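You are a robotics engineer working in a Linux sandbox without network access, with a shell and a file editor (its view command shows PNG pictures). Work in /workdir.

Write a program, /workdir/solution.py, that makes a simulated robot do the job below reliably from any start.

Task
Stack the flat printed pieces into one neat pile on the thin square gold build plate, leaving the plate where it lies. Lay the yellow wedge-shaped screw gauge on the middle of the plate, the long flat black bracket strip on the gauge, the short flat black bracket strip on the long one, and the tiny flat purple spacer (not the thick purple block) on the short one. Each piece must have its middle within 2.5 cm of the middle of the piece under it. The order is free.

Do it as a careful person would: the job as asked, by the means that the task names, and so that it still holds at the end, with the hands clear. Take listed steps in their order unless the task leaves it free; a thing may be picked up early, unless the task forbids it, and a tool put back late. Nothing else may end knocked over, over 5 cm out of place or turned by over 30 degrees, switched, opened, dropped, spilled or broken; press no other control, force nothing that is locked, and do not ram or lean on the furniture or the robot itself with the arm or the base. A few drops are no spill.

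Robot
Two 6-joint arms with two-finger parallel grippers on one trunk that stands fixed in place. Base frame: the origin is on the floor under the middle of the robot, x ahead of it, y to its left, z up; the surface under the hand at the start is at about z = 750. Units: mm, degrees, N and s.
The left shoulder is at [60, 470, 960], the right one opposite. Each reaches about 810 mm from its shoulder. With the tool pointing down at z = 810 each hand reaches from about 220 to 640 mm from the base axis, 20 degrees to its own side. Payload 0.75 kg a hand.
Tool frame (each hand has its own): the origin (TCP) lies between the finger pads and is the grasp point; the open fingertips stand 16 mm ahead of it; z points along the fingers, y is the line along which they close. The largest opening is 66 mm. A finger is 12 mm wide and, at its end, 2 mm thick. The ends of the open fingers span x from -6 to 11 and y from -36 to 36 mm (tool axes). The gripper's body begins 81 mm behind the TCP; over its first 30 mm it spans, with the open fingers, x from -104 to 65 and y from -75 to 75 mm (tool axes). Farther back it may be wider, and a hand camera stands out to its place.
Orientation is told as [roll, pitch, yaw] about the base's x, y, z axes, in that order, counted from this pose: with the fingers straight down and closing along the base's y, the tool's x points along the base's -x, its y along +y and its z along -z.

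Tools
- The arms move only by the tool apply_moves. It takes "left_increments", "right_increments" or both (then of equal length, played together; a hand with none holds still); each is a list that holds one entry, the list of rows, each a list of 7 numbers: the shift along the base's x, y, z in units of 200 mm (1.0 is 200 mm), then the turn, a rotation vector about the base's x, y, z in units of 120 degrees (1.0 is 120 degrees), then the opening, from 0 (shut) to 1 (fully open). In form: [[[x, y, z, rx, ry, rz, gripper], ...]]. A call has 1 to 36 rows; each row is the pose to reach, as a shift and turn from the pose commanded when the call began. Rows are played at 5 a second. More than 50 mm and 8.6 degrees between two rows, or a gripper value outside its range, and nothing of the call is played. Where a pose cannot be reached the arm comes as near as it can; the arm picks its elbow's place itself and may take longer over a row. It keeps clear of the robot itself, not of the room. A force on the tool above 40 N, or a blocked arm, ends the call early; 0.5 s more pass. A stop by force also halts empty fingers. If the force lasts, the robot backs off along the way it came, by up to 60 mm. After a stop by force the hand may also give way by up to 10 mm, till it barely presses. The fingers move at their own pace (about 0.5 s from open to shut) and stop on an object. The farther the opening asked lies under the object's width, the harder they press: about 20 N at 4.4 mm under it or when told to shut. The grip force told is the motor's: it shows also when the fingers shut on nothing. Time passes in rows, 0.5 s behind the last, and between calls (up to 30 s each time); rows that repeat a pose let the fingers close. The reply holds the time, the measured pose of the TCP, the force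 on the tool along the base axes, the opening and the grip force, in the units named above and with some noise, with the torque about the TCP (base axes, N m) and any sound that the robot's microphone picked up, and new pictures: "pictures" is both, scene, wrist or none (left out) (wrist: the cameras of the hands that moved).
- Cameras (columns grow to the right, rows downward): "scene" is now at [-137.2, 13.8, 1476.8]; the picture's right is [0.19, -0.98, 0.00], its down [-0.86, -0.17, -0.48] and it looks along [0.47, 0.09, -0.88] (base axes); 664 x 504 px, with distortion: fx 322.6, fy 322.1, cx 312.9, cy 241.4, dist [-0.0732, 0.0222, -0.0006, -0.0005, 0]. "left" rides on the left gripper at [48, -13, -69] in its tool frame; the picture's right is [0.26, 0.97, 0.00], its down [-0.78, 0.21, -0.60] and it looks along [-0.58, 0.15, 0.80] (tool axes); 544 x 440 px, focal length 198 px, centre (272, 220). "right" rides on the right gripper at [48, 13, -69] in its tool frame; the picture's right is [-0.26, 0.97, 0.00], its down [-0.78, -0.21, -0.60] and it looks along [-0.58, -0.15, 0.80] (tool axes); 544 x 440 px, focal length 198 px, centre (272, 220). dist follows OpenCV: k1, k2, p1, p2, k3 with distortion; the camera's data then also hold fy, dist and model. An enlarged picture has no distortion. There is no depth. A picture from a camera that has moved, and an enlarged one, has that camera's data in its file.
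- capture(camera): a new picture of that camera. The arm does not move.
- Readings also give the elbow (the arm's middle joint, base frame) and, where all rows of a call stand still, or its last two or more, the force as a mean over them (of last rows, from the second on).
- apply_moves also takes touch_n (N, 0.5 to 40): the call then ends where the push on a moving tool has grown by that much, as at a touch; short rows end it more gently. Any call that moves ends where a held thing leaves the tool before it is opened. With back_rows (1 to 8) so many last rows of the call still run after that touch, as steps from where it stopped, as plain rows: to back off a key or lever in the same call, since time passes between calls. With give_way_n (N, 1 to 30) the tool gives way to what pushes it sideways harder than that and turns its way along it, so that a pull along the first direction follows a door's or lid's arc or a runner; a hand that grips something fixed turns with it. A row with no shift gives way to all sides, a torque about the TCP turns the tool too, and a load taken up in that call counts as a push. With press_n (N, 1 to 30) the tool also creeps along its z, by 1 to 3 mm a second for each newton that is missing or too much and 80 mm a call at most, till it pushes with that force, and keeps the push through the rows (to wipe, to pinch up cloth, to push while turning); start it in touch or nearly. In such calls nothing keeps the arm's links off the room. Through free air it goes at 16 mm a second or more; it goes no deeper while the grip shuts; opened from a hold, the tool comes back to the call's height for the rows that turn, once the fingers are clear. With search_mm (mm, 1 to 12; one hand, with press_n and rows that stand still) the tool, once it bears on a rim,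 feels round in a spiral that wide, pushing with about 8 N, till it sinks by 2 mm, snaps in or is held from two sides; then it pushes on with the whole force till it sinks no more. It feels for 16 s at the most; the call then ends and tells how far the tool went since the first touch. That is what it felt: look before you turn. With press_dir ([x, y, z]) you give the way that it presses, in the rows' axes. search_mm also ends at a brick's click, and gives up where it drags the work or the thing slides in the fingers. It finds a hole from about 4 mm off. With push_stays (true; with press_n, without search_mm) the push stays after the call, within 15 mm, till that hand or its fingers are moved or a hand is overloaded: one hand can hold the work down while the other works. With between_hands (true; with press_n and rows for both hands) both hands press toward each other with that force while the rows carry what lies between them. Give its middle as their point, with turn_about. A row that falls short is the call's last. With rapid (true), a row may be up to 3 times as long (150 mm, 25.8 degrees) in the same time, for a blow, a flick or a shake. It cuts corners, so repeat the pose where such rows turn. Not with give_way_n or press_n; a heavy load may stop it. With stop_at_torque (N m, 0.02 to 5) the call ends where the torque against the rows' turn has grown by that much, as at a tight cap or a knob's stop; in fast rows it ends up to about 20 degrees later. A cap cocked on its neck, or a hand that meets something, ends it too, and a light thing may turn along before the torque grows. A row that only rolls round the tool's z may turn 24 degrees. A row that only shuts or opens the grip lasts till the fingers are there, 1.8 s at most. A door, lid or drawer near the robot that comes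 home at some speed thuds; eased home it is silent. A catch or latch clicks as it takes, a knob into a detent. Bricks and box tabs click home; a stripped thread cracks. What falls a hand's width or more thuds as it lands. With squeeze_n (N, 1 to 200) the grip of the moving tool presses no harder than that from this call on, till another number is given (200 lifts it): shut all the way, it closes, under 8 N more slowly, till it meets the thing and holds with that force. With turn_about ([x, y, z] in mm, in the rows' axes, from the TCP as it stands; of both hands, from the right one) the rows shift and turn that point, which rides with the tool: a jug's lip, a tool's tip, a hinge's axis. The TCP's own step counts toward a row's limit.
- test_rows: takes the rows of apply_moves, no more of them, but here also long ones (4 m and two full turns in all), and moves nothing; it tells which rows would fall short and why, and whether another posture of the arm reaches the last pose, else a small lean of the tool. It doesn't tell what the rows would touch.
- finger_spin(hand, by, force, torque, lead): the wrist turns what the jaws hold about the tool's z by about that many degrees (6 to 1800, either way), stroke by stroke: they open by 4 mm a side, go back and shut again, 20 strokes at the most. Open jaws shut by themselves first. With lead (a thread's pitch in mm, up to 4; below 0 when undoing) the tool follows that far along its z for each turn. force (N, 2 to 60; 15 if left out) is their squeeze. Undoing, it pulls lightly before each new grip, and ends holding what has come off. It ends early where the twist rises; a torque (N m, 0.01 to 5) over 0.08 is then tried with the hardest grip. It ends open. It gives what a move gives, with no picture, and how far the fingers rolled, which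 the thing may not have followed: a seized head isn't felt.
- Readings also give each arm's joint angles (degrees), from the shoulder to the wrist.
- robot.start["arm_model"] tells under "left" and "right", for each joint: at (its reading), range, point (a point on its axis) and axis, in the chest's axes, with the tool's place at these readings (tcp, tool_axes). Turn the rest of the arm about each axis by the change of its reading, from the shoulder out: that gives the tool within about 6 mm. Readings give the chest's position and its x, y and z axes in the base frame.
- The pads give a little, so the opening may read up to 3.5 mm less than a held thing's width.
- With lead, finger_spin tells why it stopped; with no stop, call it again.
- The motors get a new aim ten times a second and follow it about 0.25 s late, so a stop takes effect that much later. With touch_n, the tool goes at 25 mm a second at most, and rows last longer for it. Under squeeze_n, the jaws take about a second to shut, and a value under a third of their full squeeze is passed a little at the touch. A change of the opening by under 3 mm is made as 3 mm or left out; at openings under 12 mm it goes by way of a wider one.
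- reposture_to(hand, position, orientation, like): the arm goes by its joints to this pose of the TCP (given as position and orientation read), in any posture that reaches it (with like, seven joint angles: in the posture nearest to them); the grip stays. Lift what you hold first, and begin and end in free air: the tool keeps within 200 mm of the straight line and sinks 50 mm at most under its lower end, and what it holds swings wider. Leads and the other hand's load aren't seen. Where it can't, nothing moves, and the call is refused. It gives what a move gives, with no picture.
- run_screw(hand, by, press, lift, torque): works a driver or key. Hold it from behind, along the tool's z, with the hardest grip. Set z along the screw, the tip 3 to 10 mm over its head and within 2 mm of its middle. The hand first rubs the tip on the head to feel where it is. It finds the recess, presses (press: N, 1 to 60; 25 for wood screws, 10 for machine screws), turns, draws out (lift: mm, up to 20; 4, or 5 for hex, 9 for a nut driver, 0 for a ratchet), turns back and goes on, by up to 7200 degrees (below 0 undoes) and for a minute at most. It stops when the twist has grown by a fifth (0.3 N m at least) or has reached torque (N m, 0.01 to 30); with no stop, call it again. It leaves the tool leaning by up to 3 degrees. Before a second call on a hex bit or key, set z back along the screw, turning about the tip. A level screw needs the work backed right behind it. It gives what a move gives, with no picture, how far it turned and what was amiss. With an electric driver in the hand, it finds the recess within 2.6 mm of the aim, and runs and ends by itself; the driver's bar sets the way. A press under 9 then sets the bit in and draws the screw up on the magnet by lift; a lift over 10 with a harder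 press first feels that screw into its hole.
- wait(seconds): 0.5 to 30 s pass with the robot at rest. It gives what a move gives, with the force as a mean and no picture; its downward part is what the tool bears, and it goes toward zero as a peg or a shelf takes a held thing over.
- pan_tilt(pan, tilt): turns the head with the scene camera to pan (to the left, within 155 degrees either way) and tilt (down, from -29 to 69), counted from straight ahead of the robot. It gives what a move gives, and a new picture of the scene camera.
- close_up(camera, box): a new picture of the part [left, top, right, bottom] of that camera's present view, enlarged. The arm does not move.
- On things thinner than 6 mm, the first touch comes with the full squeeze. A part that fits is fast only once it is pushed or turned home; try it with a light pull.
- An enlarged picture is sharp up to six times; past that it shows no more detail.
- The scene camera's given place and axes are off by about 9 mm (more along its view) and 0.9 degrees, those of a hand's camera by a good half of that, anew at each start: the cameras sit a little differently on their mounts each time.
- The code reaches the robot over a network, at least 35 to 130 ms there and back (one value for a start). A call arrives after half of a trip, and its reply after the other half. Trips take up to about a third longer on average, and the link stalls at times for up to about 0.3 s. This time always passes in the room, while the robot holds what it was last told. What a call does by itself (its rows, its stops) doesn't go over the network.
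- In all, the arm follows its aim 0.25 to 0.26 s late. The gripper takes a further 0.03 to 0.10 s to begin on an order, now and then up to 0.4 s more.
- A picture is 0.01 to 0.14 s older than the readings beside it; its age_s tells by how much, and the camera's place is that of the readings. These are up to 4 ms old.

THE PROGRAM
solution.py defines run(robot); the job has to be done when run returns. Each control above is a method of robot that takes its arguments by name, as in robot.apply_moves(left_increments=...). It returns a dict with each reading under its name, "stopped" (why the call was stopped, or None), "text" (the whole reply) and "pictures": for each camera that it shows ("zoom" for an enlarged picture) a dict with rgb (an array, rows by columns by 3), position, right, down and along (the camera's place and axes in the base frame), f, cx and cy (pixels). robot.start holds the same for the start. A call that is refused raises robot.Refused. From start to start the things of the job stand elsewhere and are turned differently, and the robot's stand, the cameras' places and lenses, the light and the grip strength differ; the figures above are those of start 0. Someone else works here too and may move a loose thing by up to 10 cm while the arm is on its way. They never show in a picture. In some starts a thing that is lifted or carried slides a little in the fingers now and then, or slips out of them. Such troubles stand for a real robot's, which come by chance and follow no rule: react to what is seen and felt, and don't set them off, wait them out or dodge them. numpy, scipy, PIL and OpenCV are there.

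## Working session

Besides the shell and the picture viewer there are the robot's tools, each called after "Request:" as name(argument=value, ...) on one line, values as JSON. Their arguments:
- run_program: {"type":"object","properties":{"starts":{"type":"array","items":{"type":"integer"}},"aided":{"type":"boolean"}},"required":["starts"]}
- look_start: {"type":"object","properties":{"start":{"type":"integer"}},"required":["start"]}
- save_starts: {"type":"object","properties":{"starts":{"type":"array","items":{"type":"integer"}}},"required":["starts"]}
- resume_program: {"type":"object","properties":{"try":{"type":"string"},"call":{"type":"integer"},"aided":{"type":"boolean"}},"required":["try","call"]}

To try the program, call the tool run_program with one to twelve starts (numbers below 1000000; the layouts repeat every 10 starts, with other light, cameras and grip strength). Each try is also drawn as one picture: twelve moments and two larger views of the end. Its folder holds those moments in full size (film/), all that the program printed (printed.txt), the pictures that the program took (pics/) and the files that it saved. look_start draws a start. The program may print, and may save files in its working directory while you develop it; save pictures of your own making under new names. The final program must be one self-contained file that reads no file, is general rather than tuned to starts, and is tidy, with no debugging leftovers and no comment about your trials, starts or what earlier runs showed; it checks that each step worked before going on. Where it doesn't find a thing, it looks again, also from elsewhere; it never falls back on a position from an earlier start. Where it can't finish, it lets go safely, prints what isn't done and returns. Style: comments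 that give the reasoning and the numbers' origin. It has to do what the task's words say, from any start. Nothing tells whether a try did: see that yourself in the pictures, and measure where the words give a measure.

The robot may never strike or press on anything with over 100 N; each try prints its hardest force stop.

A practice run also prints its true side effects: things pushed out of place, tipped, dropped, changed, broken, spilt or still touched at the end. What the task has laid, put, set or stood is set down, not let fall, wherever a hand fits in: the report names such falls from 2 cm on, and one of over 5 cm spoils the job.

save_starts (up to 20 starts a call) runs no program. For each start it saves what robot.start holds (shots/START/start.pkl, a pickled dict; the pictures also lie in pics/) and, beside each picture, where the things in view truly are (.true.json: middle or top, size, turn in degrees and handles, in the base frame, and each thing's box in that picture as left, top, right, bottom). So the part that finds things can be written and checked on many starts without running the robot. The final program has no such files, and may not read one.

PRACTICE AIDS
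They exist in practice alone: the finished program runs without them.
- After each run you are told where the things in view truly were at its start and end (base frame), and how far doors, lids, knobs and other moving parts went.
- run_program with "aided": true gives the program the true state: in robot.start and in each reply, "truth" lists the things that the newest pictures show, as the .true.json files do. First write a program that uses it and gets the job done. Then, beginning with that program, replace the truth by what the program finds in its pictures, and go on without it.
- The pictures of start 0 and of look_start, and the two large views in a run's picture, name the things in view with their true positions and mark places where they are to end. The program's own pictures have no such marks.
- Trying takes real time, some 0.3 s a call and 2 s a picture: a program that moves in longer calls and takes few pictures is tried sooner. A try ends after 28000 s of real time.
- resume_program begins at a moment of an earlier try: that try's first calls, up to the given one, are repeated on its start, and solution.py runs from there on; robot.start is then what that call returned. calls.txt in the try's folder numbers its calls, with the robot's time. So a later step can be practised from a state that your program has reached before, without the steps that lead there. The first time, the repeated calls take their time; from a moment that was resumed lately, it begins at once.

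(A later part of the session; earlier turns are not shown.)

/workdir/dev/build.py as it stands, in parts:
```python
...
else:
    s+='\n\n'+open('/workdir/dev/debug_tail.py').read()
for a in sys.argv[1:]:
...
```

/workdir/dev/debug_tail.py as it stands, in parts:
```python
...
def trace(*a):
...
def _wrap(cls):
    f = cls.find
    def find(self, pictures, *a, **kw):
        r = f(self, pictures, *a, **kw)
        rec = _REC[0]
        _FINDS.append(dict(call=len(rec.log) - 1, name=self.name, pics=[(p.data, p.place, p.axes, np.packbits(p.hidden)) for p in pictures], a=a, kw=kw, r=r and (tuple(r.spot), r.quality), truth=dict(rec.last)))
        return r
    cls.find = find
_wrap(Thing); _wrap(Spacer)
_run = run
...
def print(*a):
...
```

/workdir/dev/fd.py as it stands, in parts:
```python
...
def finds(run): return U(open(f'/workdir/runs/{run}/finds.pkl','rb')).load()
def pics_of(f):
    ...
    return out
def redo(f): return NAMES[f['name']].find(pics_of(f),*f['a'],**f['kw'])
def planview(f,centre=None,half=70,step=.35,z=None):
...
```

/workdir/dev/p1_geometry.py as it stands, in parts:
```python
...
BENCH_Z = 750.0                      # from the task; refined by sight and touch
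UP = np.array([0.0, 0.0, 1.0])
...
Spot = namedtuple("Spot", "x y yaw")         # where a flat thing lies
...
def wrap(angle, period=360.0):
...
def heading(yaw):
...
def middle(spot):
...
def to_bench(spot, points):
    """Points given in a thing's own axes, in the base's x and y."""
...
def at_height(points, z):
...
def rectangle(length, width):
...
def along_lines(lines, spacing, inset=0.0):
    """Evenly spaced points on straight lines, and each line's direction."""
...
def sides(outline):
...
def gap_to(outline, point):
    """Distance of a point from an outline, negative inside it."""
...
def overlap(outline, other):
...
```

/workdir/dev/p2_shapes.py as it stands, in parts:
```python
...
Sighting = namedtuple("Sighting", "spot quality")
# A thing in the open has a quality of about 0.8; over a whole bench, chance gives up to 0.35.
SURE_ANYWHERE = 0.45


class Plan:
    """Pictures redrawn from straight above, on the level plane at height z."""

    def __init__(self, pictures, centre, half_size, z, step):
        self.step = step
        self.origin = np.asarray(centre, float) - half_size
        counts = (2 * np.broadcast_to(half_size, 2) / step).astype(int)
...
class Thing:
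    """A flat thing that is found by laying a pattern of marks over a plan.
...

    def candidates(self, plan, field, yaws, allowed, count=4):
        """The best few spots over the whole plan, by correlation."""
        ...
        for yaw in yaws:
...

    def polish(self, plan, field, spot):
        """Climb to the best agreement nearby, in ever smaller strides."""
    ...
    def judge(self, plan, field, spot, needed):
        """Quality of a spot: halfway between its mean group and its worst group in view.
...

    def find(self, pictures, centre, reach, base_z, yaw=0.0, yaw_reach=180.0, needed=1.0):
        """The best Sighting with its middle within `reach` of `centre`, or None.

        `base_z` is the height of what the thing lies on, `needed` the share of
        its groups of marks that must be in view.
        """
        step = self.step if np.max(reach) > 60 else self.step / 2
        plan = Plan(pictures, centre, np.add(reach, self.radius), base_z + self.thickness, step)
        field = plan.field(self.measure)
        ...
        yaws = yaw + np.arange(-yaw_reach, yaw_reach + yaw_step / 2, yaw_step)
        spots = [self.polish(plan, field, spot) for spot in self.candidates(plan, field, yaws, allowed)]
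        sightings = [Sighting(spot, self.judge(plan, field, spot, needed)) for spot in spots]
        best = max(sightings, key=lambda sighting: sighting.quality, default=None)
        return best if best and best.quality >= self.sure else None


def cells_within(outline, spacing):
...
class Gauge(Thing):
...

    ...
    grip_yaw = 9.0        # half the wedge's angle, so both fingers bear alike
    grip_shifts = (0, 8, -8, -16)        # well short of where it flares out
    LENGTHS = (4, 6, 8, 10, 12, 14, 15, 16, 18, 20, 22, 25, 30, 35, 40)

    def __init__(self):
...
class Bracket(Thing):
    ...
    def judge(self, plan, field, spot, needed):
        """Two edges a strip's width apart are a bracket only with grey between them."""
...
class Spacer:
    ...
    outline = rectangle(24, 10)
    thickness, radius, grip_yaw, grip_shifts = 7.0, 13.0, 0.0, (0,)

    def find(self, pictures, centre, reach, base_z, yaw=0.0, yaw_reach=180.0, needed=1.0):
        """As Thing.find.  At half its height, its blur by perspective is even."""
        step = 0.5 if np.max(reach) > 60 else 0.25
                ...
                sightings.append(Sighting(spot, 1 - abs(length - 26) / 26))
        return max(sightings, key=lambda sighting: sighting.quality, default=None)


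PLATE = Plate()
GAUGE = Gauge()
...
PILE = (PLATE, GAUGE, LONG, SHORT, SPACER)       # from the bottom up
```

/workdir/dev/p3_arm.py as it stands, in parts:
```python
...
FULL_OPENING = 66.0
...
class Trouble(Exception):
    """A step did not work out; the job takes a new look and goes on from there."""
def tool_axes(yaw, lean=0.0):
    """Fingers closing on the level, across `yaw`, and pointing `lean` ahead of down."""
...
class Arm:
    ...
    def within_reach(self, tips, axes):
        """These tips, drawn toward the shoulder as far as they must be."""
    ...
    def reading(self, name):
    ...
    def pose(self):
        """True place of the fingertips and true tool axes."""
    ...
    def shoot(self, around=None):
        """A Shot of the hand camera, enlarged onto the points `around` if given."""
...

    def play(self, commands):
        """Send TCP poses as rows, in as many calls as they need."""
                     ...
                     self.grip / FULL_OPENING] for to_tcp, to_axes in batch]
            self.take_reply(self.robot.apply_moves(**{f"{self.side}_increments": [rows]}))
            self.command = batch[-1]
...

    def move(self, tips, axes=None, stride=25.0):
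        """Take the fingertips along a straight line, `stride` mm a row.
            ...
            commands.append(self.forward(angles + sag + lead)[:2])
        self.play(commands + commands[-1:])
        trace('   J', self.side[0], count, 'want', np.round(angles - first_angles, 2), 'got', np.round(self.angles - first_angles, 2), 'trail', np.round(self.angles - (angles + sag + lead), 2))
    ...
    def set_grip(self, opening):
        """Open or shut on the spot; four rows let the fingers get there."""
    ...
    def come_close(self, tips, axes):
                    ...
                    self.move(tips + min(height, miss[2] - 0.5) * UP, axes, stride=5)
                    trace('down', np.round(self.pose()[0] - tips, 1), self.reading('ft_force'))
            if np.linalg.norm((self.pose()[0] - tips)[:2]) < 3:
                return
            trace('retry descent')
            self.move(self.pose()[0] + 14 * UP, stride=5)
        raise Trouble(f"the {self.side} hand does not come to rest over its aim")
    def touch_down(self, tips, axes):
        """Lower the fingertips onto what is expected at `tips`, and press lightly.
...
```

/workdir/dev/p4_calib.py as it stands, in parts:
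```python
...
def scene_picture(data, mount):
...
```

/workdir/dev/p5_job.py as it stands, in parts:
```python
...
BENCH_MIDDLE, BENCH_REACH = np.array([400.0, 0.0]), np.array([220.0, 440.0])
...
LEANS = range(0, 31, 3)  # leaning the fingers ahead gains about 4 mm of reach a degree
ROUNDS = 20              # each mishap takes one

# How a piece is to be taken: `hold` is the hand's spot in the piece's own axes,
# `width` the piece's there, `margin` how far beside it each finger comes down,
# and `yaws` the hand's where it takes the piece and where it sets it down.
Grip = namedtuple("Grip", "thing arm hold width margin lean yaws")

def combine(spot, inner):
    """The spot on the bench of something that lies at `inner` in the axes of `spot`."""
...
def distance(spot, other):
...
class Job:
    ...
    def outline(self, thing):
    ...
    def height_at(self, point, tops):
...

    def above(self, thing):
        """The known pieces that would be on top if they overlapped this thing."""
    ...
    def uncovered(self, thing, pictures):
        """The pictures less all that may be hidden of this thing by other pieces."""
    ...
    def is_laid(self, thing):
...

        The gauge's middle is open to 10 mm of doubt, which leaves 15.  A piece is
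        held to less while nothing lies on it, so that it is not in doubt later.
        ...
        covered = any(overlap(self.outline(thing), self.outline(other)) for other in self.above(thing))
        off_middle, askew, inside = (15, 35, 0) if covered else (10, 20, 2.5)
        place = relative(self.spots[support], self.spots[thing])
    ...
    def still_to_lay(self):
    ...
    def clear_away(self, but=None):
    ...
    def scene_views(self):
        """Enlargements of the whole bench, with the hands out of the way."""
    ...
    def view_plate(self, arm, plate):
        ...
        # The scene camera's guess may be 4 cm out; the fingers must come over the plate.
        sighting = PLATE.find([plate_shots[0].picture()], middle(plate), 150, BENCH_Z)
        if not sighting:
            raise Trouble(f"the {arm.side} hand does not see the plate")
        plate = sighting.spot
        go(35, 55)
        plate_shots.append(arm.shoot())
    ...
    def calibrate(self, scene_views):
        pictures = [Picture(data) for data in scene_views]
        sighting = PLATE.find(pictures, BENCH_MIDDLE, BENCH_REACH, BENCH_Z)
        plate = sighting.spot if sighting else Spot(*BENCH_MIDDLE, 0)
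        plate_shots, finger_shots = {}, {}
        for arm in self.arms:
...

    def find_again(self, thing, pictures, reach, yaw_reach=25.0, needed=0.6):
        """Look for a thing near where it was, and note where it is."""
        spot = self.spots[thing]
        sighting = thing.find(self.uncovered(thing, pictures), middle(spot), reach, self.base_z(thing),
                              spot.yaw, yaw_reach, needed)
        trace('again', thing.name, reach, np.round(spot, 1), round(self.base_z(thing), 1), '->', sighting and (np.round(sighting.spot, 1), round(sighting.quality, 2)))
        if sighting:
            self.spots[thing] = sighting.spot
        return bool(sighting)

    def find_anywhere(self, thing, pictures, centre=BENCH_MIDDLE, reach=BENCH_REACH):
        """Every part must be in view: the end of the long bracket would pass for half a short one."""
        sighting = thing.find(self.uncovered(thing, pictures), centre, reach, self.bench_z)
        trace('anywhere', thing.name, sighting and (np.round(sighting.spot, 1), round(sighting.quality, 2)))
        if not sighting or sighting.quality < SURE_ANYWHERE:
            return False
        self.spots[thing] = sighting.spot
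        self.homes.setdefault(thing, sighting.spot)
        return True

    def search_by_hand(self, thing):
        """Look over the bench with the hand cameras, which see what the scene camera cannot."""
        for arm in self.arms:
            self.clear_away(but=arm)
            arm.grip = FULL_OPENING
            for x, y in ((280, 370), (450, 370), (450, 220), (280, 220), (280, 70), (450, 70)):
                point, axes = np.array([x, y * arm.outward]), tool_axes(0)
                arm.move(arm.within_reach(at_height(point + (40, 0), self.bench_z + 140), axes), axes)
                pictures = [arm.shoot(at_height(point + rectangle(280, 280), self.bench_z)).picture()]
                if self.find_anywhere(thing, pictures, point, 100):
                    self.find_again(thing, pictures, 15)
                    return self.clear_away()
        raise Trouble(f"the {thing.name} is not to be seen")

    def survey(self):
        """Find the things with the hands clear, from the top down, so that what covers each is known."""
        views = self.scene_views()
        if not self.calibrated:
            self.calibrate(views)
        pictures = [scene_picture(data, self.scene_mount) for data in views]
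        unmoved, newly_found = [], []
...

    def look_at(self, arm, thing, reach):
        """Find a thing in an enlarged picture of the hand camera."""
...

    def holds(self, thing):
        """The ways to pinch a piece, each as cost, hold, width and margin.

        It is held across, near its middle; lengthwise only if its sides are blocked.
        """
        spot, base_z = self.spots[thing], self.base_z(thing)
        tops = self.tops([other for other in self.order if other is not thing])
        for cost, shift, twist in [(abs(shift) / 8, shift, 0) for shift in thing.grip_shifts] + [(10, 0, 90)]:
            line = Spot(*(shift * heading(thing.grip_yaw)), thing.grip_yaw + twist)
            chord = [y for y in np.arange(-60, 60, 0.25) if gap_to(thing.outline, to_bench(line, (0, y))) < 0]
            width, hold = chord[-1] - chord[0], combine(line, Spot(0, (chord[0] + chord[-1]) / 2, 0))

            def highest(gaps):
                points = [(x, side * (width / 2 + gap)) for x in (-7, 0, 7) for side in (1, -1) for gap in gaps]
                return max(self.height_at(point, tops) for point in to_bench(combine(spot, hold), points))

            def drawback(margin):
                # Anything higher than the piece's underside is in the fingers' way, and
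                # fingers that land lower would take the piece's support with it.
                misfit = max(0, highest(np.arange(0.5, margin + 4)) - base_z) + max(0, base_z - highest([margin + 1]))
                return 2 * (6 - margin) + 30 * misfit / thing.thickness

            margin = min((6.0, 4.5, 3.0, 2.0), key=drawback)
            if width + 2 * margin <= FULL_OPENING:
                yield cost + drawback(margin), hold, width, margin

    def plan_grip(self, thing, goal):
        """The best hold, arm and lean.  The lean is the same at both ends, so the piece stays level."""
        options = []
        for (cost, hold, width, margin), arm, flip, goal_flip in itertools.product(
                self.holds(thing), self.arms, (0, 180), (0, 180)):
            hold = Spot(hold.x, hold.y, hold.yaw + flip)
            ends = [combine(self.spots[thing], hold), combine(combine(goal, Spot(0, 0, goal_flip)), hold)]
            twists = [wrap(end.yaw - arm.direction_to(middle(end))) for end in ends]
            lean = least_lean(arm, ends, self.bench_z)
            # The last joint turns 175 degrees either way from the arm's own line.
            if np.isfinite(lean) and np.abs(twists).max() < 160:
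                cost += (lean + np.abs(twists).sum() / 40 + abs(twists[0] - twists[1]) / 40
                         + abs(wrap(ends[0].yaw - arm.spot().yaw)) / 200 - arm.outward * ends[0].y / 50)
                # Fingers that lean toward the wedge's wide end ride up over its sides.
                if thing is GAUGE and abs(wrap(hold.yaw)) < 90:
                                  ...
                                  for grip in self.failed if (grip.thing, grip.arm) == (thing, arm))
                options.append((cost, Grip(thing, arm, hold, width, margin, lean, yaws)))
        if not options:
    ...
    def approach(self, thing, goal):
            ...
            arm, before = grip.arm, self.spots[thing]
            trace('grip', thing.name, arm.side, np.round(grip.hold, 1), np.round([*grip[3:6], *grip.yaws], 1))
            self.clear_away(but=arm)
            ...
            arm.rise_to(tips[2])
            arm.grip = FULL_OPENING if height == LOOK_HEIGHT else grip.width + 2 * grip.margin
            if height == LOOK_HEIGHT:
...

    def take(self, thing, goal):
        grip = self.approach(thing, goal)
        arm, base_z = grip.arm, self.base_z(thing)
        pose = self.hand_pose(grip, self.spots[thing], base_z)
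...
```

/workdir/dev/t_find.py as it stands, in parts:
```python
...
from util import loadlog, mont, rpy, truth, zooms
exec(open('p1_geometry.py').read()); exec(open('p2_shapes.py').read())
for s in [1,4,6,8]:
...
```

```bash
cd /workdir/dev; mkdir -p bak && cp p*.py bak/ && python3 - <<'E'
import re
def sub(path, old, new, count=1):
    s=open(path).read(); assert s.count(old)>=1, (path, old[:60]); assert count!=1 or s.count(old)==1,(path,old[:60],s.count(old))
    open(path,'w').write(s.replace(old,new))

# ---- shapes
P='p2_shapes.py'
sub(P,'''SURE_ANYWHERE = 0.45
''','''SURE_ANYWHERE = 0.45


def best_of(sightings, least_quality):
    """The spot of the best Sighting, or None if even that is too poor."""
    best = max(sightings, key=lambda sighting: sighting.quality, default=None)
    trace('   best', best and (np.round(best.spot, 1), round(best.quality, 2)))
    return best.spot if best and best.quality >= least_quality else None
''')
sub(P,'''    def candidates(self, plan, field, yaws, allowed, count=4):''','''    def candidates(self, plan, field, yaws, allowed, count):''')
sub(P,'''    def find(self, pictures, centre, reach, base_z, yaw=0.0, yaw_reach=180.0, needed=1.0):
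        """The best Sighting with its middle within `reach` of `centre`, or None.

        `base_z` is the height of what the thing lies on, `needed` the share of
        its groups of marks that must be in view.
        """
        step = self.step if np.max(reach) > 60 else self.step / 2
''','''    def sightings(self, pictures, centre, reach, base_z, yaw=0.0, yaw_reach=180.0, needed=1.0):
        """The likeliest spots with their middles within `reach` of `centre`, each with its quality.

        `base_z` is the height of what the thing lies on, `needed` the share of
        its groups of marks that must be in view.
        """
        step, count = (self.step, 8) if np.max(reach) > 60 else (self.step / 2, 4)
''')
sub(P,'''        spots = [self.polish(plan, field, spot) for spot in self.candidates(plan, field, yaws, allowed)]
        sightings = [Sighting(spot, self.judge(plan, field, spot, needed)) for spot in spots]
        best = max(sightings, key=lambda sighting: sighting.quality, default=None)
        return best if best and best.quality >= self.sure else None
''','''        spots = [self.polish(plan, field, spot) for spot in self.candidates(plan, field, yaws, allowed, count)]
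        return [Sighting(spot, self.judge(plan, field, spot, needed)) for spot in spots]
''')
sub(P,'''    grip_shifts = (0, 8, -8, -16)        # well short of where it flares out
''','''    grip_shifts = (0, 8, -8, -16)        # well short of where it flares out
    sure = 0.55           # on the gold plate, it has about 0.5 when a whole bar out
''')
sub(P,'''    thickness, radius, grip_yaw, grip_shifts = 7.0, 13.0, 0.0, (0,)

    def find(self, pictures, centre, reach, base_z, yaw=0.0, yaw_reach=180.0, needed=1.0):
        """As Thing.find.  At half its height, its blur by perspective is even."""''','''    thickness, radius, grip_yaw, grip_shifts, sure = 7.0, 13.0, 0.0, (0,), SURE_ANYWHERE

    def sightings(self, pictures, centre, reach, base_z, yaw=0.0, yaw_reach=180.0, needed=1.0):
        """As Thing.sightings.  At half its height, its blur by perspective is even."""''')
sub(P,'''        return max(sightings, key=lambda sighting: sighting.quality, default=None)


PLATE''','''        return sightings


PLATE''')

# ---- arm
P='p3_arm.py'
sub(P,"    def play(self, commands):","    def play(self, commands, **options):")
sub(P,'''apply_moves(**{f"{self.side}_increments": [rows]}))''','''apply_moves(**{f"{self.side}_increments": [rows]}, **options))''')
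sub(P,"    def move(self, tips, axes=None, stride=25.0):","    def move(self, tips, axes=None, stride=25.0, **options):")
sub(P,"        self.play(commands + commands[-1:])","        self.play(commands + commands[-1:], **options)")
sub(P,'''self.reading('ft_force'))
            if np.linalg.norm((self.pose()[0] - tips)[:2]) < 3:''','''self.reading('ft_force'))
                    # On the way down, friction alone reads as up to 9 N.
                    if self.reading("ft_force")[2] > 15:
                        raise Trouble(f"the {self.side} hand meets something over its aim")
            if np.linalg.norm((self.pose()[0] - tips)[:2]) < 3:''')

# ---- job
P='p5_job.py'
sub(P,'''ROUNDS = 20              # each mishap takes one

# How a piece is to be taken: `hold` is the hand's spot in the piece's own axes,
# `width` the piece's there, `margin` how far beside it each finger comes down,
# and `yaws` the hand's where it takes the piece and where it sets it down.
Grip = namedtuple("Grip", "thing arm hold width margin lean yaws")''','''MARGIN = 6.0             # how far beside a piece each finger comes down: twice the hand's miss
ROUNDS = 20              # each mishap takes one

# How a piece is to be taken: `hold` is the hand's spot in the piece's own axes,
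# `width` the piece's there, or zero for shut fingers on its top, and `yaws` the
# hand's where it takes the piece and where it sets it down.
Grip = namedtuple("Grip", "thing arm hold width lean yaws")''')
sub(P,'''    def above(self, thing):''','''    def ground(self, thing, points):
        """The heights of all but this thing at some points of the bench."""
        tops = self.tops([other for other in self.order if other is not thing])
        return np.array([self.height_at(point, tops) for point in points])

    def highest_under(self, thing):
        return self.ground(thing, to_bench(self.spots[thing], cells_within(thing.outline, 2))).max()

    def above(self, thing):''')
sub(P,'''        The gauge's middle is open to 10 mm of doubt, which leaves 15.  A piece is''','''        The gauge's middle is open to 9 mm of doubt, which leaves 16.  A piece is''')
sub(P,"(15, 35, 0) if covered else (10, 20, 2.5)","(16, 40, 0) if covered else (13, 30, 2)")
sub(P,'''        sighting = PLATE.find([plate_shots[0].picture()], middle(plate), 150, BENCH_Z)
        if not sighting:
            raise Trouble(f"the {arm.side} hand does not see the plate")
        plate = sighting.spot
''','''        plate = best_of(PLATE.sightings([plate_shots[0].picture()], middle(plate), 150, BENCH_Z), PLATE.sure)
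        if not plate:
            raise Trouble(f"the {arm.side} hand does not see the plate")
''')
sub(P,'''        sighting = PLATE.find(pictures, BENCH_MIDDLE, BENCH_REACH, BENCH_Z)
        plate = sighting.spot if sighting else Spot(*BENCH_MIDDLE, 0)
''','''        plate = (best_of(PLATE.sightings(pictures, BENCH_MIDDLE, BENCH_REACH, BENCH_Z), PLATE.sure)
                 or Spot(*BENCH_MIDDLE, 0))
''')
s=open(P).read()
a=s.index("    def find_again("); b=s.index("    def look_at(")
s=s[:a]+'''    def find_again(self, thing, pictures, reach, yaw_reach=25.0, needed=0.6):
        """Look for a thing near where it was, and note where it is."""
        before = self.spots[thing]
        spot = best_of(thing.sightings(self.uncovered(thing, pictures), middle(before), reach,
                                       self.base_z(thing), before.yaw, yaw_reach, needed), thing.sure)
        trace('again', thing.name, reach, np.round(before, 1), round(self.base_z(thing), 1), '->', spot and np.round(spot, 1))
        self.spots[thing] = spot or before
        return bool(spot)

    def find_anywhere(self, thing, pictures, centre=BENCH_MIDDLE, reach=BENCH_REACH):
        """Search coarsely, then judge each likely spot finely, at the height that the thing would have there.

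        Every part must be in view: the end of the long bracket would pass for half a short one.
        """
        pictures, sightings = self.uncovered(thing, pictures), []
        for spot, _ in thing.sightings(pictures, centre, reach, self.bench_z):
            sightings += thing.sightings(pictures, middle(spot), 10, self.base_z(thing, spot), spot.yaw, 6)
        spot = best_of(sightings, max(thing.sure, SURE_ANYWHERE))
        trace('anywhere', thing.name, spot and np.round(spot, 1))
        if spot:
            self.spots[thing] = spot
            self.homes.setdefault(thing, spot)
        return bool(spot)

    def search_by_hand(self, thing):
        """Look over the bench with the hand cameras, which see what the scene camera cannot."""
        for columns, arm in itertools.product(((70,), (220, 370)), self.arms):
            self.clear_away(but=arm)
            arm.grip = FULL_OPENING
            for y, x in itertools.product(columns, (280, 450)):
                point, axes = np.array([x, y * arm.outward]), tool_axes(0)
                arm.move(arm.within_reach(at_height(point + (40, 0), self.bench_z + 140), axes), axes)
                picture = arm.shoot(at_height(point + rectangle(280, 280), self.bench_z)).picture()
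                if self.find_anywhere(thing, [picture], point, 100):
                    return True
        return False

    def survey(self):
        """Find the things with the hands clear, from the top down, so that what covers each is known."""
        views = self.scene_views()
        if not self.calibrated:
            self.calibrate(views)
        pictures = [scene_picture(data, self.scene_mount) for data in views]
        unmoved = []
        for thing in reversed(self.order):
            before = self.spots.get(thing)
            if before and self.find_again(thing, pictures, 12):
                if distance(before, self.spots[thing]) < 5:
                    unmoved.append(thing)
            elif not self.find_anywhere(thing, pictures):
                if before and any(gap_to(self.outline(thing), middle(self.spots[other])) < 0 for other in unmoved):
                    # Too little of it shows, but it has not left from under a piece that has not moved.
                    unmoved.append(thing)
                elif not self.search_by_hand(thing):
                    self.spots.pop(thing, None)
        # Any other piece may yet turn up under one that is to be moved.
        for thing in (PLATE, self.order[-1], *self.still_to_lay()[:1]):
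            if thing not in self.spots:
                raise Trouble(f"the {thing.name} is not to be seen")

'''+s[b:]
a=s.index("    def holds("); b=s.index("            hold = Spot(hold.x, hold.y, hold.yaw + flip)")
s=s[:a]+'''    def holds(self, thing):
        """The ways to pinch a piece cleanly, each as cost, hold and width.

        It is held across, near its middle; lengthwise only if its sides are
        blocked.  No step higher than the plate's 1 mm may be in the way.
        """
        spot, base_z = self.spots[thing], self.base_z(thing)
        # A piece that is propped up, or tips over an edge, would be pinched onto its side.
        if self.highest_under(thing) - self.ground(thing, to_bench(spot, rectangle(4, 4))).min() > 1.5:
            return
        for cost, shift, twist in [(abs(shift) / 8, shift, 0) for shift in thing.grip_shifts] + [(10, 0, 90)]:
            line = Spot(*(shift * heading(thing.grip_yaw)), thing.grip_yaw + twist)
            chord = [y for y in np.arange(-60, 60, 0.25) if gap_to(thing.outline, to_bench(line, (0, y))) < 0]
            width, hold = chord[-1] - chord[0], combine(line, Spot(0, (chord[0] + chord[-1]) / 2, 0))

            def highest(gaps):
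                points = [(x, side * (width / 2 + gap)) for x in (-8, 0, 8) for side in (1, -1) for gap in gaps]
                return self.ground(thing, to_bench(combine(spot, hold), points)).max()

            # Anything higher than the piece's underside keeps the fingers off it, and
            # fingers that land lower would take the piece's support with it.
            step = max(highest(np.arange(0.5, MARGIN + 5)) - base_z, base_z - highest([MARGIN + 1]))
            if step < 1.5 and width + 2 * MARGIN <= FULL_OPENING:
                yield cost + 15 * step, hold, width

    def free_spot(self, thing):
        """A near spot with room for the fingers all round, to which a piece slides without climbing."""
        spot = self.spots[thing]
        others = [self.outline(other) for other in PILE[1:] if other is not thing and other in self.spots]
        room = thing.outline + 3 * MARGIN * np.sign(thing.outline)
        rim = along_lines(sides(thing.outline), 8)[0]
        options = []
        for angle in range(0, 360, 20):
            path = [spot]
            while any(overlap(to_bench(path[-1], room), outline) for outline in others):
                path.append(Spot(*(middle(path[-1]) + 4 * heading(angle)), spot.yaw))
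            heights = [self.ground(thing, to_bench(place, rim)) for place in path]
            climb = np.maximum(np.diff(heights, axis=0), 0).sum() / len(rim)
            options.append((distance(spot, path[-1]) + 100 * climb, path[-1]))
        return min(options)[1]

    def plan_grip(self, thing, goal):
        """The best hold, arm and lean.  The lean is the same at both ends, so the piece stays level."""
        holds, options = list(self.holds(thing)), []
        if not holds:
            holds, goal = [(0, Spot(0, 0, thing.grip_yaw), 0)], self.free_spot(thing)
        for (cost, hold, width), arm, flip, goal_flip in itertools.product(holds, self.arms, (0, 180), (0, 180)):
'''+s[b:]
open(P,'w').write(s)
sub(P,"Grip(thing, arm, hold, width, margin, lean, yaws)","Grip(thing, arm, hold, width, lean, yaws)")
sub(P,"np.round([*grip[3:6], *grip.yaws], 1)","np.round([*grip[3:5], *grip.yaws], 1)")
sub(P,"else grip.width + 2 * grip.margin","else grip.width + 2 * MARGIN")
sub(P,'''    def take(self, thing, goal):
        grip = self.approach(thing, goal)
''','''    def slide_free(self, grip):
        """Press lightly on a piece that cannot be pinched where it lies, and draw it into the open."""
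        thing, arm, end = grip.thing, grip.arm, self.free_spot(grip.thing)
        trace('note slide to', np.round(end, 1))
        arm.set_grip(0)
        arm.touch_down(*self.hand_pose(grip, self.spots[thing], self.highest_under(thing) + thing.thickness))
        trace('note pressing', np.round(arm.pose()[0], 1), arm.reading('ft_force'))
        arm.move(at_height(middle(end), arm.pose()[0][2]), stride=3, press_n=2, press_dir=[0, 0, -1])
        trace('note slid', np.round(arm.pose()[0], 1), arm.reading('ft_force'))
        arm.move(arm.pose()[0] + 25 * UP, stride=5)
        self.spots[thing] = end

    def take(self, thing, goal):
        grip = self.approach(thing, goal)
        if not grip.width:
            self.slide_free(grip)
            raise Trouble(f"the {thing.name} had to be slid into the open")
''')

# ---- debug tail
P='debug_tail.py'
sub(P,"    f = cls.find\n","    f = cls.sightings\n")
sub(P,"    cls.find = find\n","    cls.sightings = find\n")
sub(P,"r=r and (tuple(r.spot), r.quality)","r=[(tuple(x.spot), x.quality) for x in r]")
sub('fd.py',".find(pics_of(f)",".sightings(pics_of(f)")
E
cat > ev.py <<'E'
import sys,re
run=sys.argv[1]; lo=int(sys.argv[2]) if len(sys.argv)>2 else 0; hi=int(sys.argv[3]) if len(sys.argv)>3 else 9999
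brief=len(sys.argv)>4
pend={}; q=''
for l in open(f'/workdir/runs/{run}/trace.txt'):
    m=re.match(r'\[(\d+)\] (.*)',l)
    if not m: print(l.rstrip()[:150]); continue
    c=int(m[1]); t=re.sub(r'np.float64|array|flat bracket|screw |purple |gold build |[()]|\.0(?=[,\] ]|$)','',m[2]); t=re.sub(r'\s+',' ',t).strip().replace('[ ','[')
    if not lo<=c<=hi: continue
    if t.startswith('TRUTH'): pend[t.split()[1]]=t[6:]; continue
    if t.startswith('best'): q=t; continue
    if re.match(r'again|anywhere|shut|eased \[|PRINT|grip|retry|DROP|note',t):
        if re.match('again|anywhere',t): t+=' '+(q if 'None' in t else q.split()[-1])
        if t.startswith('again') and 'None' not in t:
            n=re.findall(r'\[([^\]]*)\]',t); a,b=[list(map(float,x.replace(',',' ').split())) for x in n[:2]]
            if abs(a[0]-b[0])+abs(a[1]-b[1])<(4 if brief or ' 12 ' in t else 0): continue
        if brief and t.startswith('grip') and not re.search(r'\] \[0 |\[0\. ',t.split(']',1)[1].join([']',''])): continue
        if pend and not t.startswith('grip'): print('      T',' | '.join(pend.values())); pend={}
        print(c,t.replace('Taking a new look: ','')[:110])
if pend: print('      T',' | '.join(pend.values()))
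E
python3 build.py ROUNDS=14 "EXPERIMENT='e4'"; cat off.py
```

```text
1546 lines
import time, sys, pickle
sys.path.insert(0,'/workdir/dev')
from util import loadlog, mont, rpy, truth, zooms
import numpy as np; np.set_printoptions(suppress=True, linewidth=200, precision=2)
VERB=[True]
def trace(*a):
    if VERB[0]: print(*a)
for f in ['p1_geometry','p2_shapes','p3_arm','p4_calib','p5_job']: exec(compile(open('/workdir/dev/'+f+'.py').read(),f,'exec'))
class Fake: pass
_C={}
def restore(run, call):
    """job as it was just before `call`, and the picture that call returned"""
    if run not in _C: _C.clear(); _C[run]=loadlog(run), pickle.load(open(f'/workdir/runs/{run}/snap.pkl','rb'))
    log,snap=_C[run]; st=snap[call-1]; rb=Fake(); rb.start=log[0][2]; job=Job(rb)
    last=[r for n,k,r in log[:call] if 'clock' in r][-1]
    for a,v in zip(job.arms,st['arms']): a.offsets,a.mount,a.command,a.grip=v[:4]; a.take_reply(last)
    job.bench_z,job.scene_mount=st['bench_z'],st['scene_mount']
    names={t.name:t for t in PILE}; job.order=[names[n] for n in st.get('order',names)]; job.spots={names[n]:Spot(*p) for n,p in st['spots'].items()}
    n,kw,r=log[call]; pic=None
    if n in('close_up','capture'):
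        data=list(r['pictures'].values())[0]
        pic=scene_picture(data,job.scene_mount) if kw['camera']=='scene' else Shot(job.arms[kw['camera']=='right'],data).picture()
    return job,pic,log
def draw(pic,job=None,things=(),gamma=.6,extra=()):
    im=(255*(pic.rgb[:,:,::-1]/255)**gamma).astype(np.uint8).copy()
    cv2.drawContours(im,cv2.findContours(pic.hidden,cv2.RETR_LIST,cv2.CHAIN_APPROX_NONE)[0],-1,(0,0,255),1)
    for t in things:
        for p in pic.project(at_height(job.outline(t),job.base_z(t)+t.thickness)): cv2.circle(im,tuple(int(v) for v in np.round(p)),2,(0,255,0),-1)
    for P in extra:
        for p in pic.project(P): cv2.circle(im,tuple(int(v) for v in np.round(p)),2,(255,0,255),-1)
    return im
```

```bash
cd /workdir/dev; cat > t.py <<'E'
exec(open('fd.py').read())
rows=[]
for run in [r.split('/')[-1] for r in sorted(glob.glob('/workdir/runs/01[4-6]*'))]:
    for f in finds(run):
        if f['name']==GAUGE.name and f['r'] and GAUGE.name in f['truth']:
            tr=f['truth'][GAUGE.name]; s=Spot(*f['r'][0])
            c=to_bench(s,(0,7.5)); rows.append((round(f['r'][1],2),run,f['call'],len(f['pics']),np.round(c-tr[0][:2],0),round(wrap(s.yaw-tr[1]))))
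rows.sort(key=lambda r:r[0])
for r in rows[:12]: print(r)
print(len(rows))
E
python3 t.py
```

```text
(np.float64(0.48), '016_start31', 228, 6, array([-10.,  -1.]), -1)
(np.float64(0.48), '016_start31', 241, 6, array([-10.,  -1.]), 0)
(np.float64(0.64), '016_start33', 110, 6, array([ 2., -1.]), 0)
(np.float64(0.65), '016_start33', 145, 6, array([ 2., -1.]), 0)
(np.float64(0.65), '016_start33', 180, 6, array([ 2., -1.]), 0)
(np.float64(0.65), '016_start33', 215, 6, array([ 2., -1.]), 0)
(np.float64(0.65), '016_start33', 250, 6, array([ 2., -1.]), 0)
(np.float64(0.65), '016_start33', 285, 6, array([ 2., -1.]), 0)
(np.float64(0.65), '016_start33', 320, 6, array([ 2., -1.]), 0)
(np.float64(0.65), '016_start33', 355, 6, array([ 2., -1.]), 0)
(np.float64(0.65), '016_start33', 390, 6, array([ 2., -1.]), 0)
(np.float64(0.65), '016_start33', 425, 6, array([ 2., -1.]), 0)
150
```

Request:
run_program(starts=[36,31,33,38], aided=true)

```text
start 36: the program ran to its end; ended at 765 s after 562 calls; force stops 0; side effects: none; picture: runs/017_start36/film.png
truly, at the start (base frame, mm): screw gauge middle [273.0, 230.0, 751.0], turned -90.0 degrees; gold build plate middle [329.0, -41.0, 751.0], turned 173.0 degrees; long flat bracket middle [347.0, -189.0, 751.0], turned 0.0 degrees; short flat bracket middle [424.0, 204.0, 751.0], turned 0.0 degrees; purple spacer middle [235.0, -204.0, 753.0], turned -90.0 degrees; brass brush middle [547.0, 270.0, 756.0], turned -5.0 degrees; sanding block middle [520.0, 120.0, 765.0], turned -86.0 degrees; failed print middle [692.0, 314.0, 756.0], turned -70.0 degrees; long hex key middle [709.0, 214.0, 751.0], turned -65.0 degrees; sponge middle [520.0, -30.0, 766.0]; kitchen scale tare button middle [511.0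, -258.0, 769.0], slid to -0.0 (shut 0.0, open 2.0); lab beaker middle [670.0, 40.0, 797.0], turned -90.0 degrees; kitchen scale middle [595.0, -200.0, 759.0], turned -88.0 degrees; second left parts cabinet drawer middle [861.0, 305.0, 925.0], slid to 0.0 (shut 0.0, open 125.0); top left parts cabinet drawer middle [861.0, 305.0, 998.0], slid to 0.0 (shut 0.0, open 125.0); third left parts cabinet drawer middle [861.0, 305.0, 852.0], slid to 0.0 (shut 0.0, open 125.0)
truly, at the end (base frame, mm): screw gauge middle [340.0, -58.0, 753.0], turned -96.0 degrees; gold build plate middle [332.0, -37.0, 751.0], turned 173.0 degrees; long flat bracket middle [332.0, -57.0, 755.0], turned 93.0 degrees; short flat bracket middle [289.0, -33.0, 752.0], turned -98.0 degrees; purple spacer middle [235.0, -204.0, 753.0], turned -90.0 degrees; pliers middle [487.0, -422.0, 758.0], turned -86.0 degrees; press handle middle [621.0, -420.0, 954.0], slid to -0.0 (shut 0.0, open 58.0); kitchen scale tare button middle [511.0, -258.0, 769.0], slid to -0.0 (shut 0.0, open 2.0); iron's lead middle [669.0, -376.0, 972.0]; brass brush middle [547.0, 270.0, 756.0], turned -5.0 degrees; printed block middle [550.0, -560.0, 760.0], turned -90.0 degrees; glue stick middle [495.0, -690.0, 798.0], turned -90.0 degrees; sanding block middle [520.0, 120.0, 765.0], turned -86.0 degrees; kitchen scale middle [595.0, -200.0, 759.0], turned -88.0 degrees; insert press switch middle [671.0, -461.0, 792.0], turned to -12.0 degrees (shut -12.0, open 12.0); filament end middle [609.0, 194.0, 752.0], turned -96.0 degrees
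truly, parts that move: kitchen scale tare button slides from 0 (shut) to 2 (open) mm: -0 at the start, -0 to -0 on the way, -0 at the end; second left parts cabinet drawer slides from 0 (shut) to 125 (open) mm: 0 at the start, 0 to 0 on the way, 0 at the end; top left parts cabinet drawer slides from 0 (shut) to 125 (open) mm: 0 at the start, 0 to 0 on the way, 0 at the end; third left parts cabinet drawer slides from 0 (shut) to 125 (open) mm: 0 at the start, 0 to 0 on the way, 0 at the end; press handle slides from 0 (shut) to 58 (open) mm: -0 at the start, -0 to -0 on the way, -0 at the end; insert press switch turns from -12 (shut) to 12 (open) degrees: -12 at the start, -12 to -12 on the way, -12 at the end
Taking a new look: the left arm was stopped: stopped in row 5 (left hand): the held thing left the tool; the commanded pose is now the measured one.
Taking a new look: test drop.
Taking a new look: the right arm was stopped: stopped in row 9 (right hand): the held thing left the tool; the commanded pose is now the measured one.
Taking a new look: test drop.
Taking a new look: the long flat bracket had to be slid into the open.
Taking a new look: the long flat bracket had to be slid into the open.
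Taking a new look: the long flat bracket had to be slid into the open.
Taking a new look: the left arm was stopped: stopped in row 13 (left hand): the held thing left the tool; the commanded pose is now the measured one.
Taking a new look: test drop.
Taking a new look: the short flat bracket had to be slid into the open.
Taking a new look: the short flat bracket had to be slid into the open.
Taking a new look: the short flat bracket had to be slid into the open.
Taking a new look: the short flat bracket had to be slid into the open.
Taking a new look: the short flat bracket had to be slid into the open.
Not done. Still to be laid: short flat bracket, purple spacer

start 31: the program ran to its end; ended at 338 s after 252 calls; force stops 0; side effects: none; picture: runs/017_start31/film.png
truly, at the start (base frame, mm): screw gauge middle [362.0, 145.0, 751.0], turned -90.0 degrees; gold build plate middle [321.0, -62.0, 751.0], turned 88.0 degrees; long flat bracket middle [402.0, -170.0, 751.0], turned 0.0 degrees; short flat bracket middle [420.0, 136.0, 751.0], turned 0.0 degrees; purple spacer middle [357.0, -315.0, 753.0], turned -158.0 degrees; sponge middle [520.0, -80.0, 766.0]; sanding block middle [520.0, 70.0, 765.0], turned -86.0 degrees; kitchen scale tare button middle [511.0, -308.0, 769.0], slid to -0.0 (shut 0.0, open 2.0); brass brush middle [547.0, 220.0, 756.0], turned -5.0 degrees; kitchen scale middle [595.0, -250.0, 759.0], turned -88.0 degrees; lab beaker middle [670.0, -10.0, 797.0], turned -90.0 degrees; short hex key middle [663.0, 118.0, 751.0], turned -102.0 degrees; printed cup middle [690.0, -110.0, 785.0], turned -90.0 degrees; pliers middle [487.0, -471.0, 758.0], turned -86.0 degrees; lid middle [750.0, -230.0, 913.0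], turned -90.0 degrees; press handle middle [621.0, -470.0, 954.0], slid to -0.0 (shut 0.0, open 58.0)
truly, at the end (base frame, mm): screw gauge middle [333.0, -70.0, 753.0], turned -102.0 degrees; gold build plate middle [321.0, -62.0, 751.0], turned 88.0 degrees; long flat bracket middle [322.0, -50.0, 755.0], turned 101.0 degrees; short flat bracket middle [327.0, -54.0, 758.0], turned -76.0 degrees; purple spacer middle [357.0, -315.0, 753.0], turned -158.0 degrees; pliers middle [487.0, -471.0, 758.0], turned -86.0 degrees; kitchen scale tare button middle [511.0, -308.0, 769.0], slid to -0.0 (shut 0.0, open 2.0); press handle middle [621.0, -470.0, 954.0], slid to -0.0 (shut 0.0, open 58.0); iron's lead middle [669.0, -426.0, 972.0]; brass brush middle [547.0, 220.0, 756.0], turned -5.0 degrees; kitchen scale middle [595.0, -250.0, 759.0], turned -88.0 degrees; glue stick middle [495.0, -740.0, 798.0], turned -90.0 degrees; insert press switch middle [672.0, -511.0, 792.0], turned to -12.0 degrees (shut -12.0, open 12.0); printed block middle [550.0, -690.0, 760.0], turned -90.0 degrees
truly, parts that move: kitchen scale tare button slides from 0 (shut) to 2 (open) mm: -0 at the start, -0 to -0 on the way, -0 at the end; press handle slides from 0 (shut) to 58 (open) mm: -0 at the start, -0 to -0 on the way, -0 at the end; insert press switch turns from -12 (shut) to 12 (open) degrees: -12 at the start, -12 to -12 on the way, -12 at the end
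Taking a new look: test drop.
Taking a new look: test drop.
Taking a new look: test drop.
Taking a new look: the fingers did not close on the short flat bracket.
Taking a new look: neither arm reaches both the short flat bracket and its place.
Taking a new look: neither arm reaches both the short flat bracket and its place.
Taking a new look: neither arm reaches both the short flat bracket and its place.
Taking a new look: neither arm reaches both the short flat bracket and its place.
Taking a new look: neither arm reaches both the short flat bracket and its place.
Taking a new look: neither arm reaches both the short flat bracket and its place.
Taking a new look: neither arm reaches both the short flat bracket and its place.
Taking a new look: neither arm reaches both the short flat bracket and its place.
Taking a new look: neither arm reaches both the short flat bracket and its place.
Taking a new look: neither arm reaches both the short flat bracket and its place.
Not done. Still to be laid: long flat bracket, short flat bracket, purple spacer

start 33: the program ran to its end; ended at 684 s after 529 calls; force stops 0; side effects: none; picture: runs/017_start33/film.png
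truly, at the start (base frame, mm): screw gauge middle [283.0, 203.0, 751.0], turned -90.0 degrees; gold build plate middle [296.0, -8.0, 751.0], turned 76.0 degrees; long flat bracket middle [387.0, -284.0, 751.0], turned 0.0 degrees; short flat bracket middle [403.0, 194.0, 751.0], turned 0.0 degrees; purple spacer middle [315.0, -231.0, 753.0], turned -173.0 degrees; kitchen scale tare button middle [511.0, -208.0, 769.0], slid to -0.0 (shut 0.0, open 2.0); sanding block middle [520.0, 170.0, 765.0], turned -86.0 degrees; brass brush middle [547.0, 320.0, 756.0], turned -5.0 degrees; press handle middle [621.0, -370.0, 954.0], slid to -0.0 (shut 0.0, open 58.0); pliers middle [487.0, -372.0, 758.0], turned -86.0 degrees; kitchen scale middle [595.0, -150.0, 759.0], turned -88.0 degrees; sponge middle [520.0, 20.0, 766.0]; iron's lead middle [669.0, -326.0, 972.0]; short hex key middle [663.0, 218.0, 751.0], turned -102.0 degrees; lab beaker middle [670.0, 90.0, 797.0], turned -90.0 degrees; lid middle [750.0, -130.0, 913.0], turned -90.0 degrees
truly, at the end (base frame, mm): screw gauge middle [300.0, 3.0, 753.0], turned -9.0 degrees; gold build plate middle [294.0, -7.0, 751.0], turned 76.0 degrees; long flat bracket middle [297.0, 4.0, 755.0], turned 0.0 degrees; short flat bracket middle [300.0, 2.0, 758.0], turned 1.0 degrees; purple spacer middle [301.0, 6.0, 763.0], turned -179.0 degrees; pliers middle [487.0, -372.0, 758.0], turned -86.0 degrees; press handle middle [621.0, -370.0, 954.0], slid to -0.0 (shut 0.0, open 58.0); printed block middle [550.0, -510.0, 760.0], turned -90.0 degrees; brass brush middle [547.0, 320.0, 756.0], turned -5.0 degrees; kitchen scale tare button middle [511.0, -208.0, 769.0], slid to -0.0 (shut 0.0, open 2.0); glue stick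 middle [495.0, -640.0, 798.0], turned -90.0 degrees; iron's lead middle [669.0, -326.0, 972.0]; printed block middle [550.0, -590.0, 760.0], turned -90.0 degrees; sanding block middle [520.0, 170.0, 765.0], turned -86.0 degrees; insert press switch middle [672.0, -411.0, 792.0], turned to -12.0 degrees (shut -12.0, open 12.0); failed print middle [640.0, -512.0, 756.0], turned -115.0 degrees
truly, parts that move: kitchen scale tare button slides from 0 (shut) to 2 (open) mm: -0 at the start, -0 to -0 on the way, -0 at the end; press handle slides from 0 (shut) to 58 (open) mm: -0 at the start, -0 to -0 on the way, -0 at the end; insert press switch turns from -12 (shut) to 12 (open) degrees: -12 at the start, -12 to -12 on the way, -12 at the end
Taking a new look: test drop.
Taking a new look: test drop.
Taking a new look: test drop.
Taking a new look: the long flat bracket is not where it was.
Taking a new look: the long flat bracket had to be slid into the open.
Taking a new look: the long flat bracket had to be slid into the open.
Taking a new look: test drop.
Taking a new look: the purple spacer had to be slid into the open.
The pile is complete.

start 38: the program ran to its end; ended at 486 s after 254 calls; force stops 0; side effects: none; picture: runs/017_start38/film.png
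truly, at the start (base frame, mm): screw gauge middle [323.0, 152.0, 751.0], turned -90.0 degrees; gold build plate middle [462.0, -28.0, 751.0], turned -87.0 degrees; long flat bracket middle [500.0, -154.0, 751.0], turned 0.0 degrees; short flat bracket middle [538.0, 224.0, 751.0], turned 0.0 degrees; purple spacer middle [347.0, -344.0, 753.0], turned 152.0 degrees; sanding block middle [620.0, 120.0, 765.0], turned -86.0 degrees; kitchen scale tare button middle [611.0, -258.0, 769.0], slid to -0.0 (shut 0.0, open 2.0); sponge middle [620.0, -30.0, 766.0]; brass brush middle [647.0, 270.0, 756.0], turned -5.0 degrees
truly, at the end (base frame, mm): screw gauge middle [444.0, -60.0, 753.0], turned 170.0 degrees; gold build plate middle [463.0, -24.0, 751.0], turned -87.0 degrees; long flat bracket middle [446.0, -71.0, 754.0], turned 0.0 degrees; short flat bracket middle [538.0, 224.0, 751.0], turned 0.0 degrees; purple spacer middle [347.0, -344.0, 753.0], turned 152.0 degrees
truly, parts that move: kitchen scale tare button slides from 0 (shut) to 2 (open) mm: -0 at the start, -0 to -0 on the way, -0 at the end; press handle slides from 0 (shut) to 58 (open) mm: -0 at the start, -0 to -0 on the way, -0 at the end; top grey drawer unit drawer slides from 0 (shut) to 455 (open) mm: 0 at the start, 0 to 0 on the way, 0 at the end
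Taking a new look: test drop.
Taking a new look: test drop.
Taking a new look: the long flat bracket had to be slid into the open.
Taking a new look: the right hand does not come to rest over its aim.
Taking a new look: row 14 steps farther than a row can; nothing moved.
Taking a new look: row 14 steps farther than a row can; nothing moved.
Taking a new look: row 14 steps farther than a row can; nothing moved.
Taking a new look: row 14 steps farther than a row can; nothing moved.
Taking a new look: row 14 steps farther than a row can; nothing moved.
Taking a new look: row 14 steps farther than a row can; nothing moved.
Taking a new look: row 14 steps farther than a row can; nothing moved.
Taking a new look: row 14 steps farther than a row can; nothing moved.
Taking a new look: row 14 steps farther than a row can; nothing moved.
Taking a new look: row 14 steps farther than a row can; nothing moved.
Taking a new look: row 14 steps farther than a row can; nothing moved.
Not done. Still to be laid: screw gauge, long flat bracket, short flat bracket, purple spacer
```

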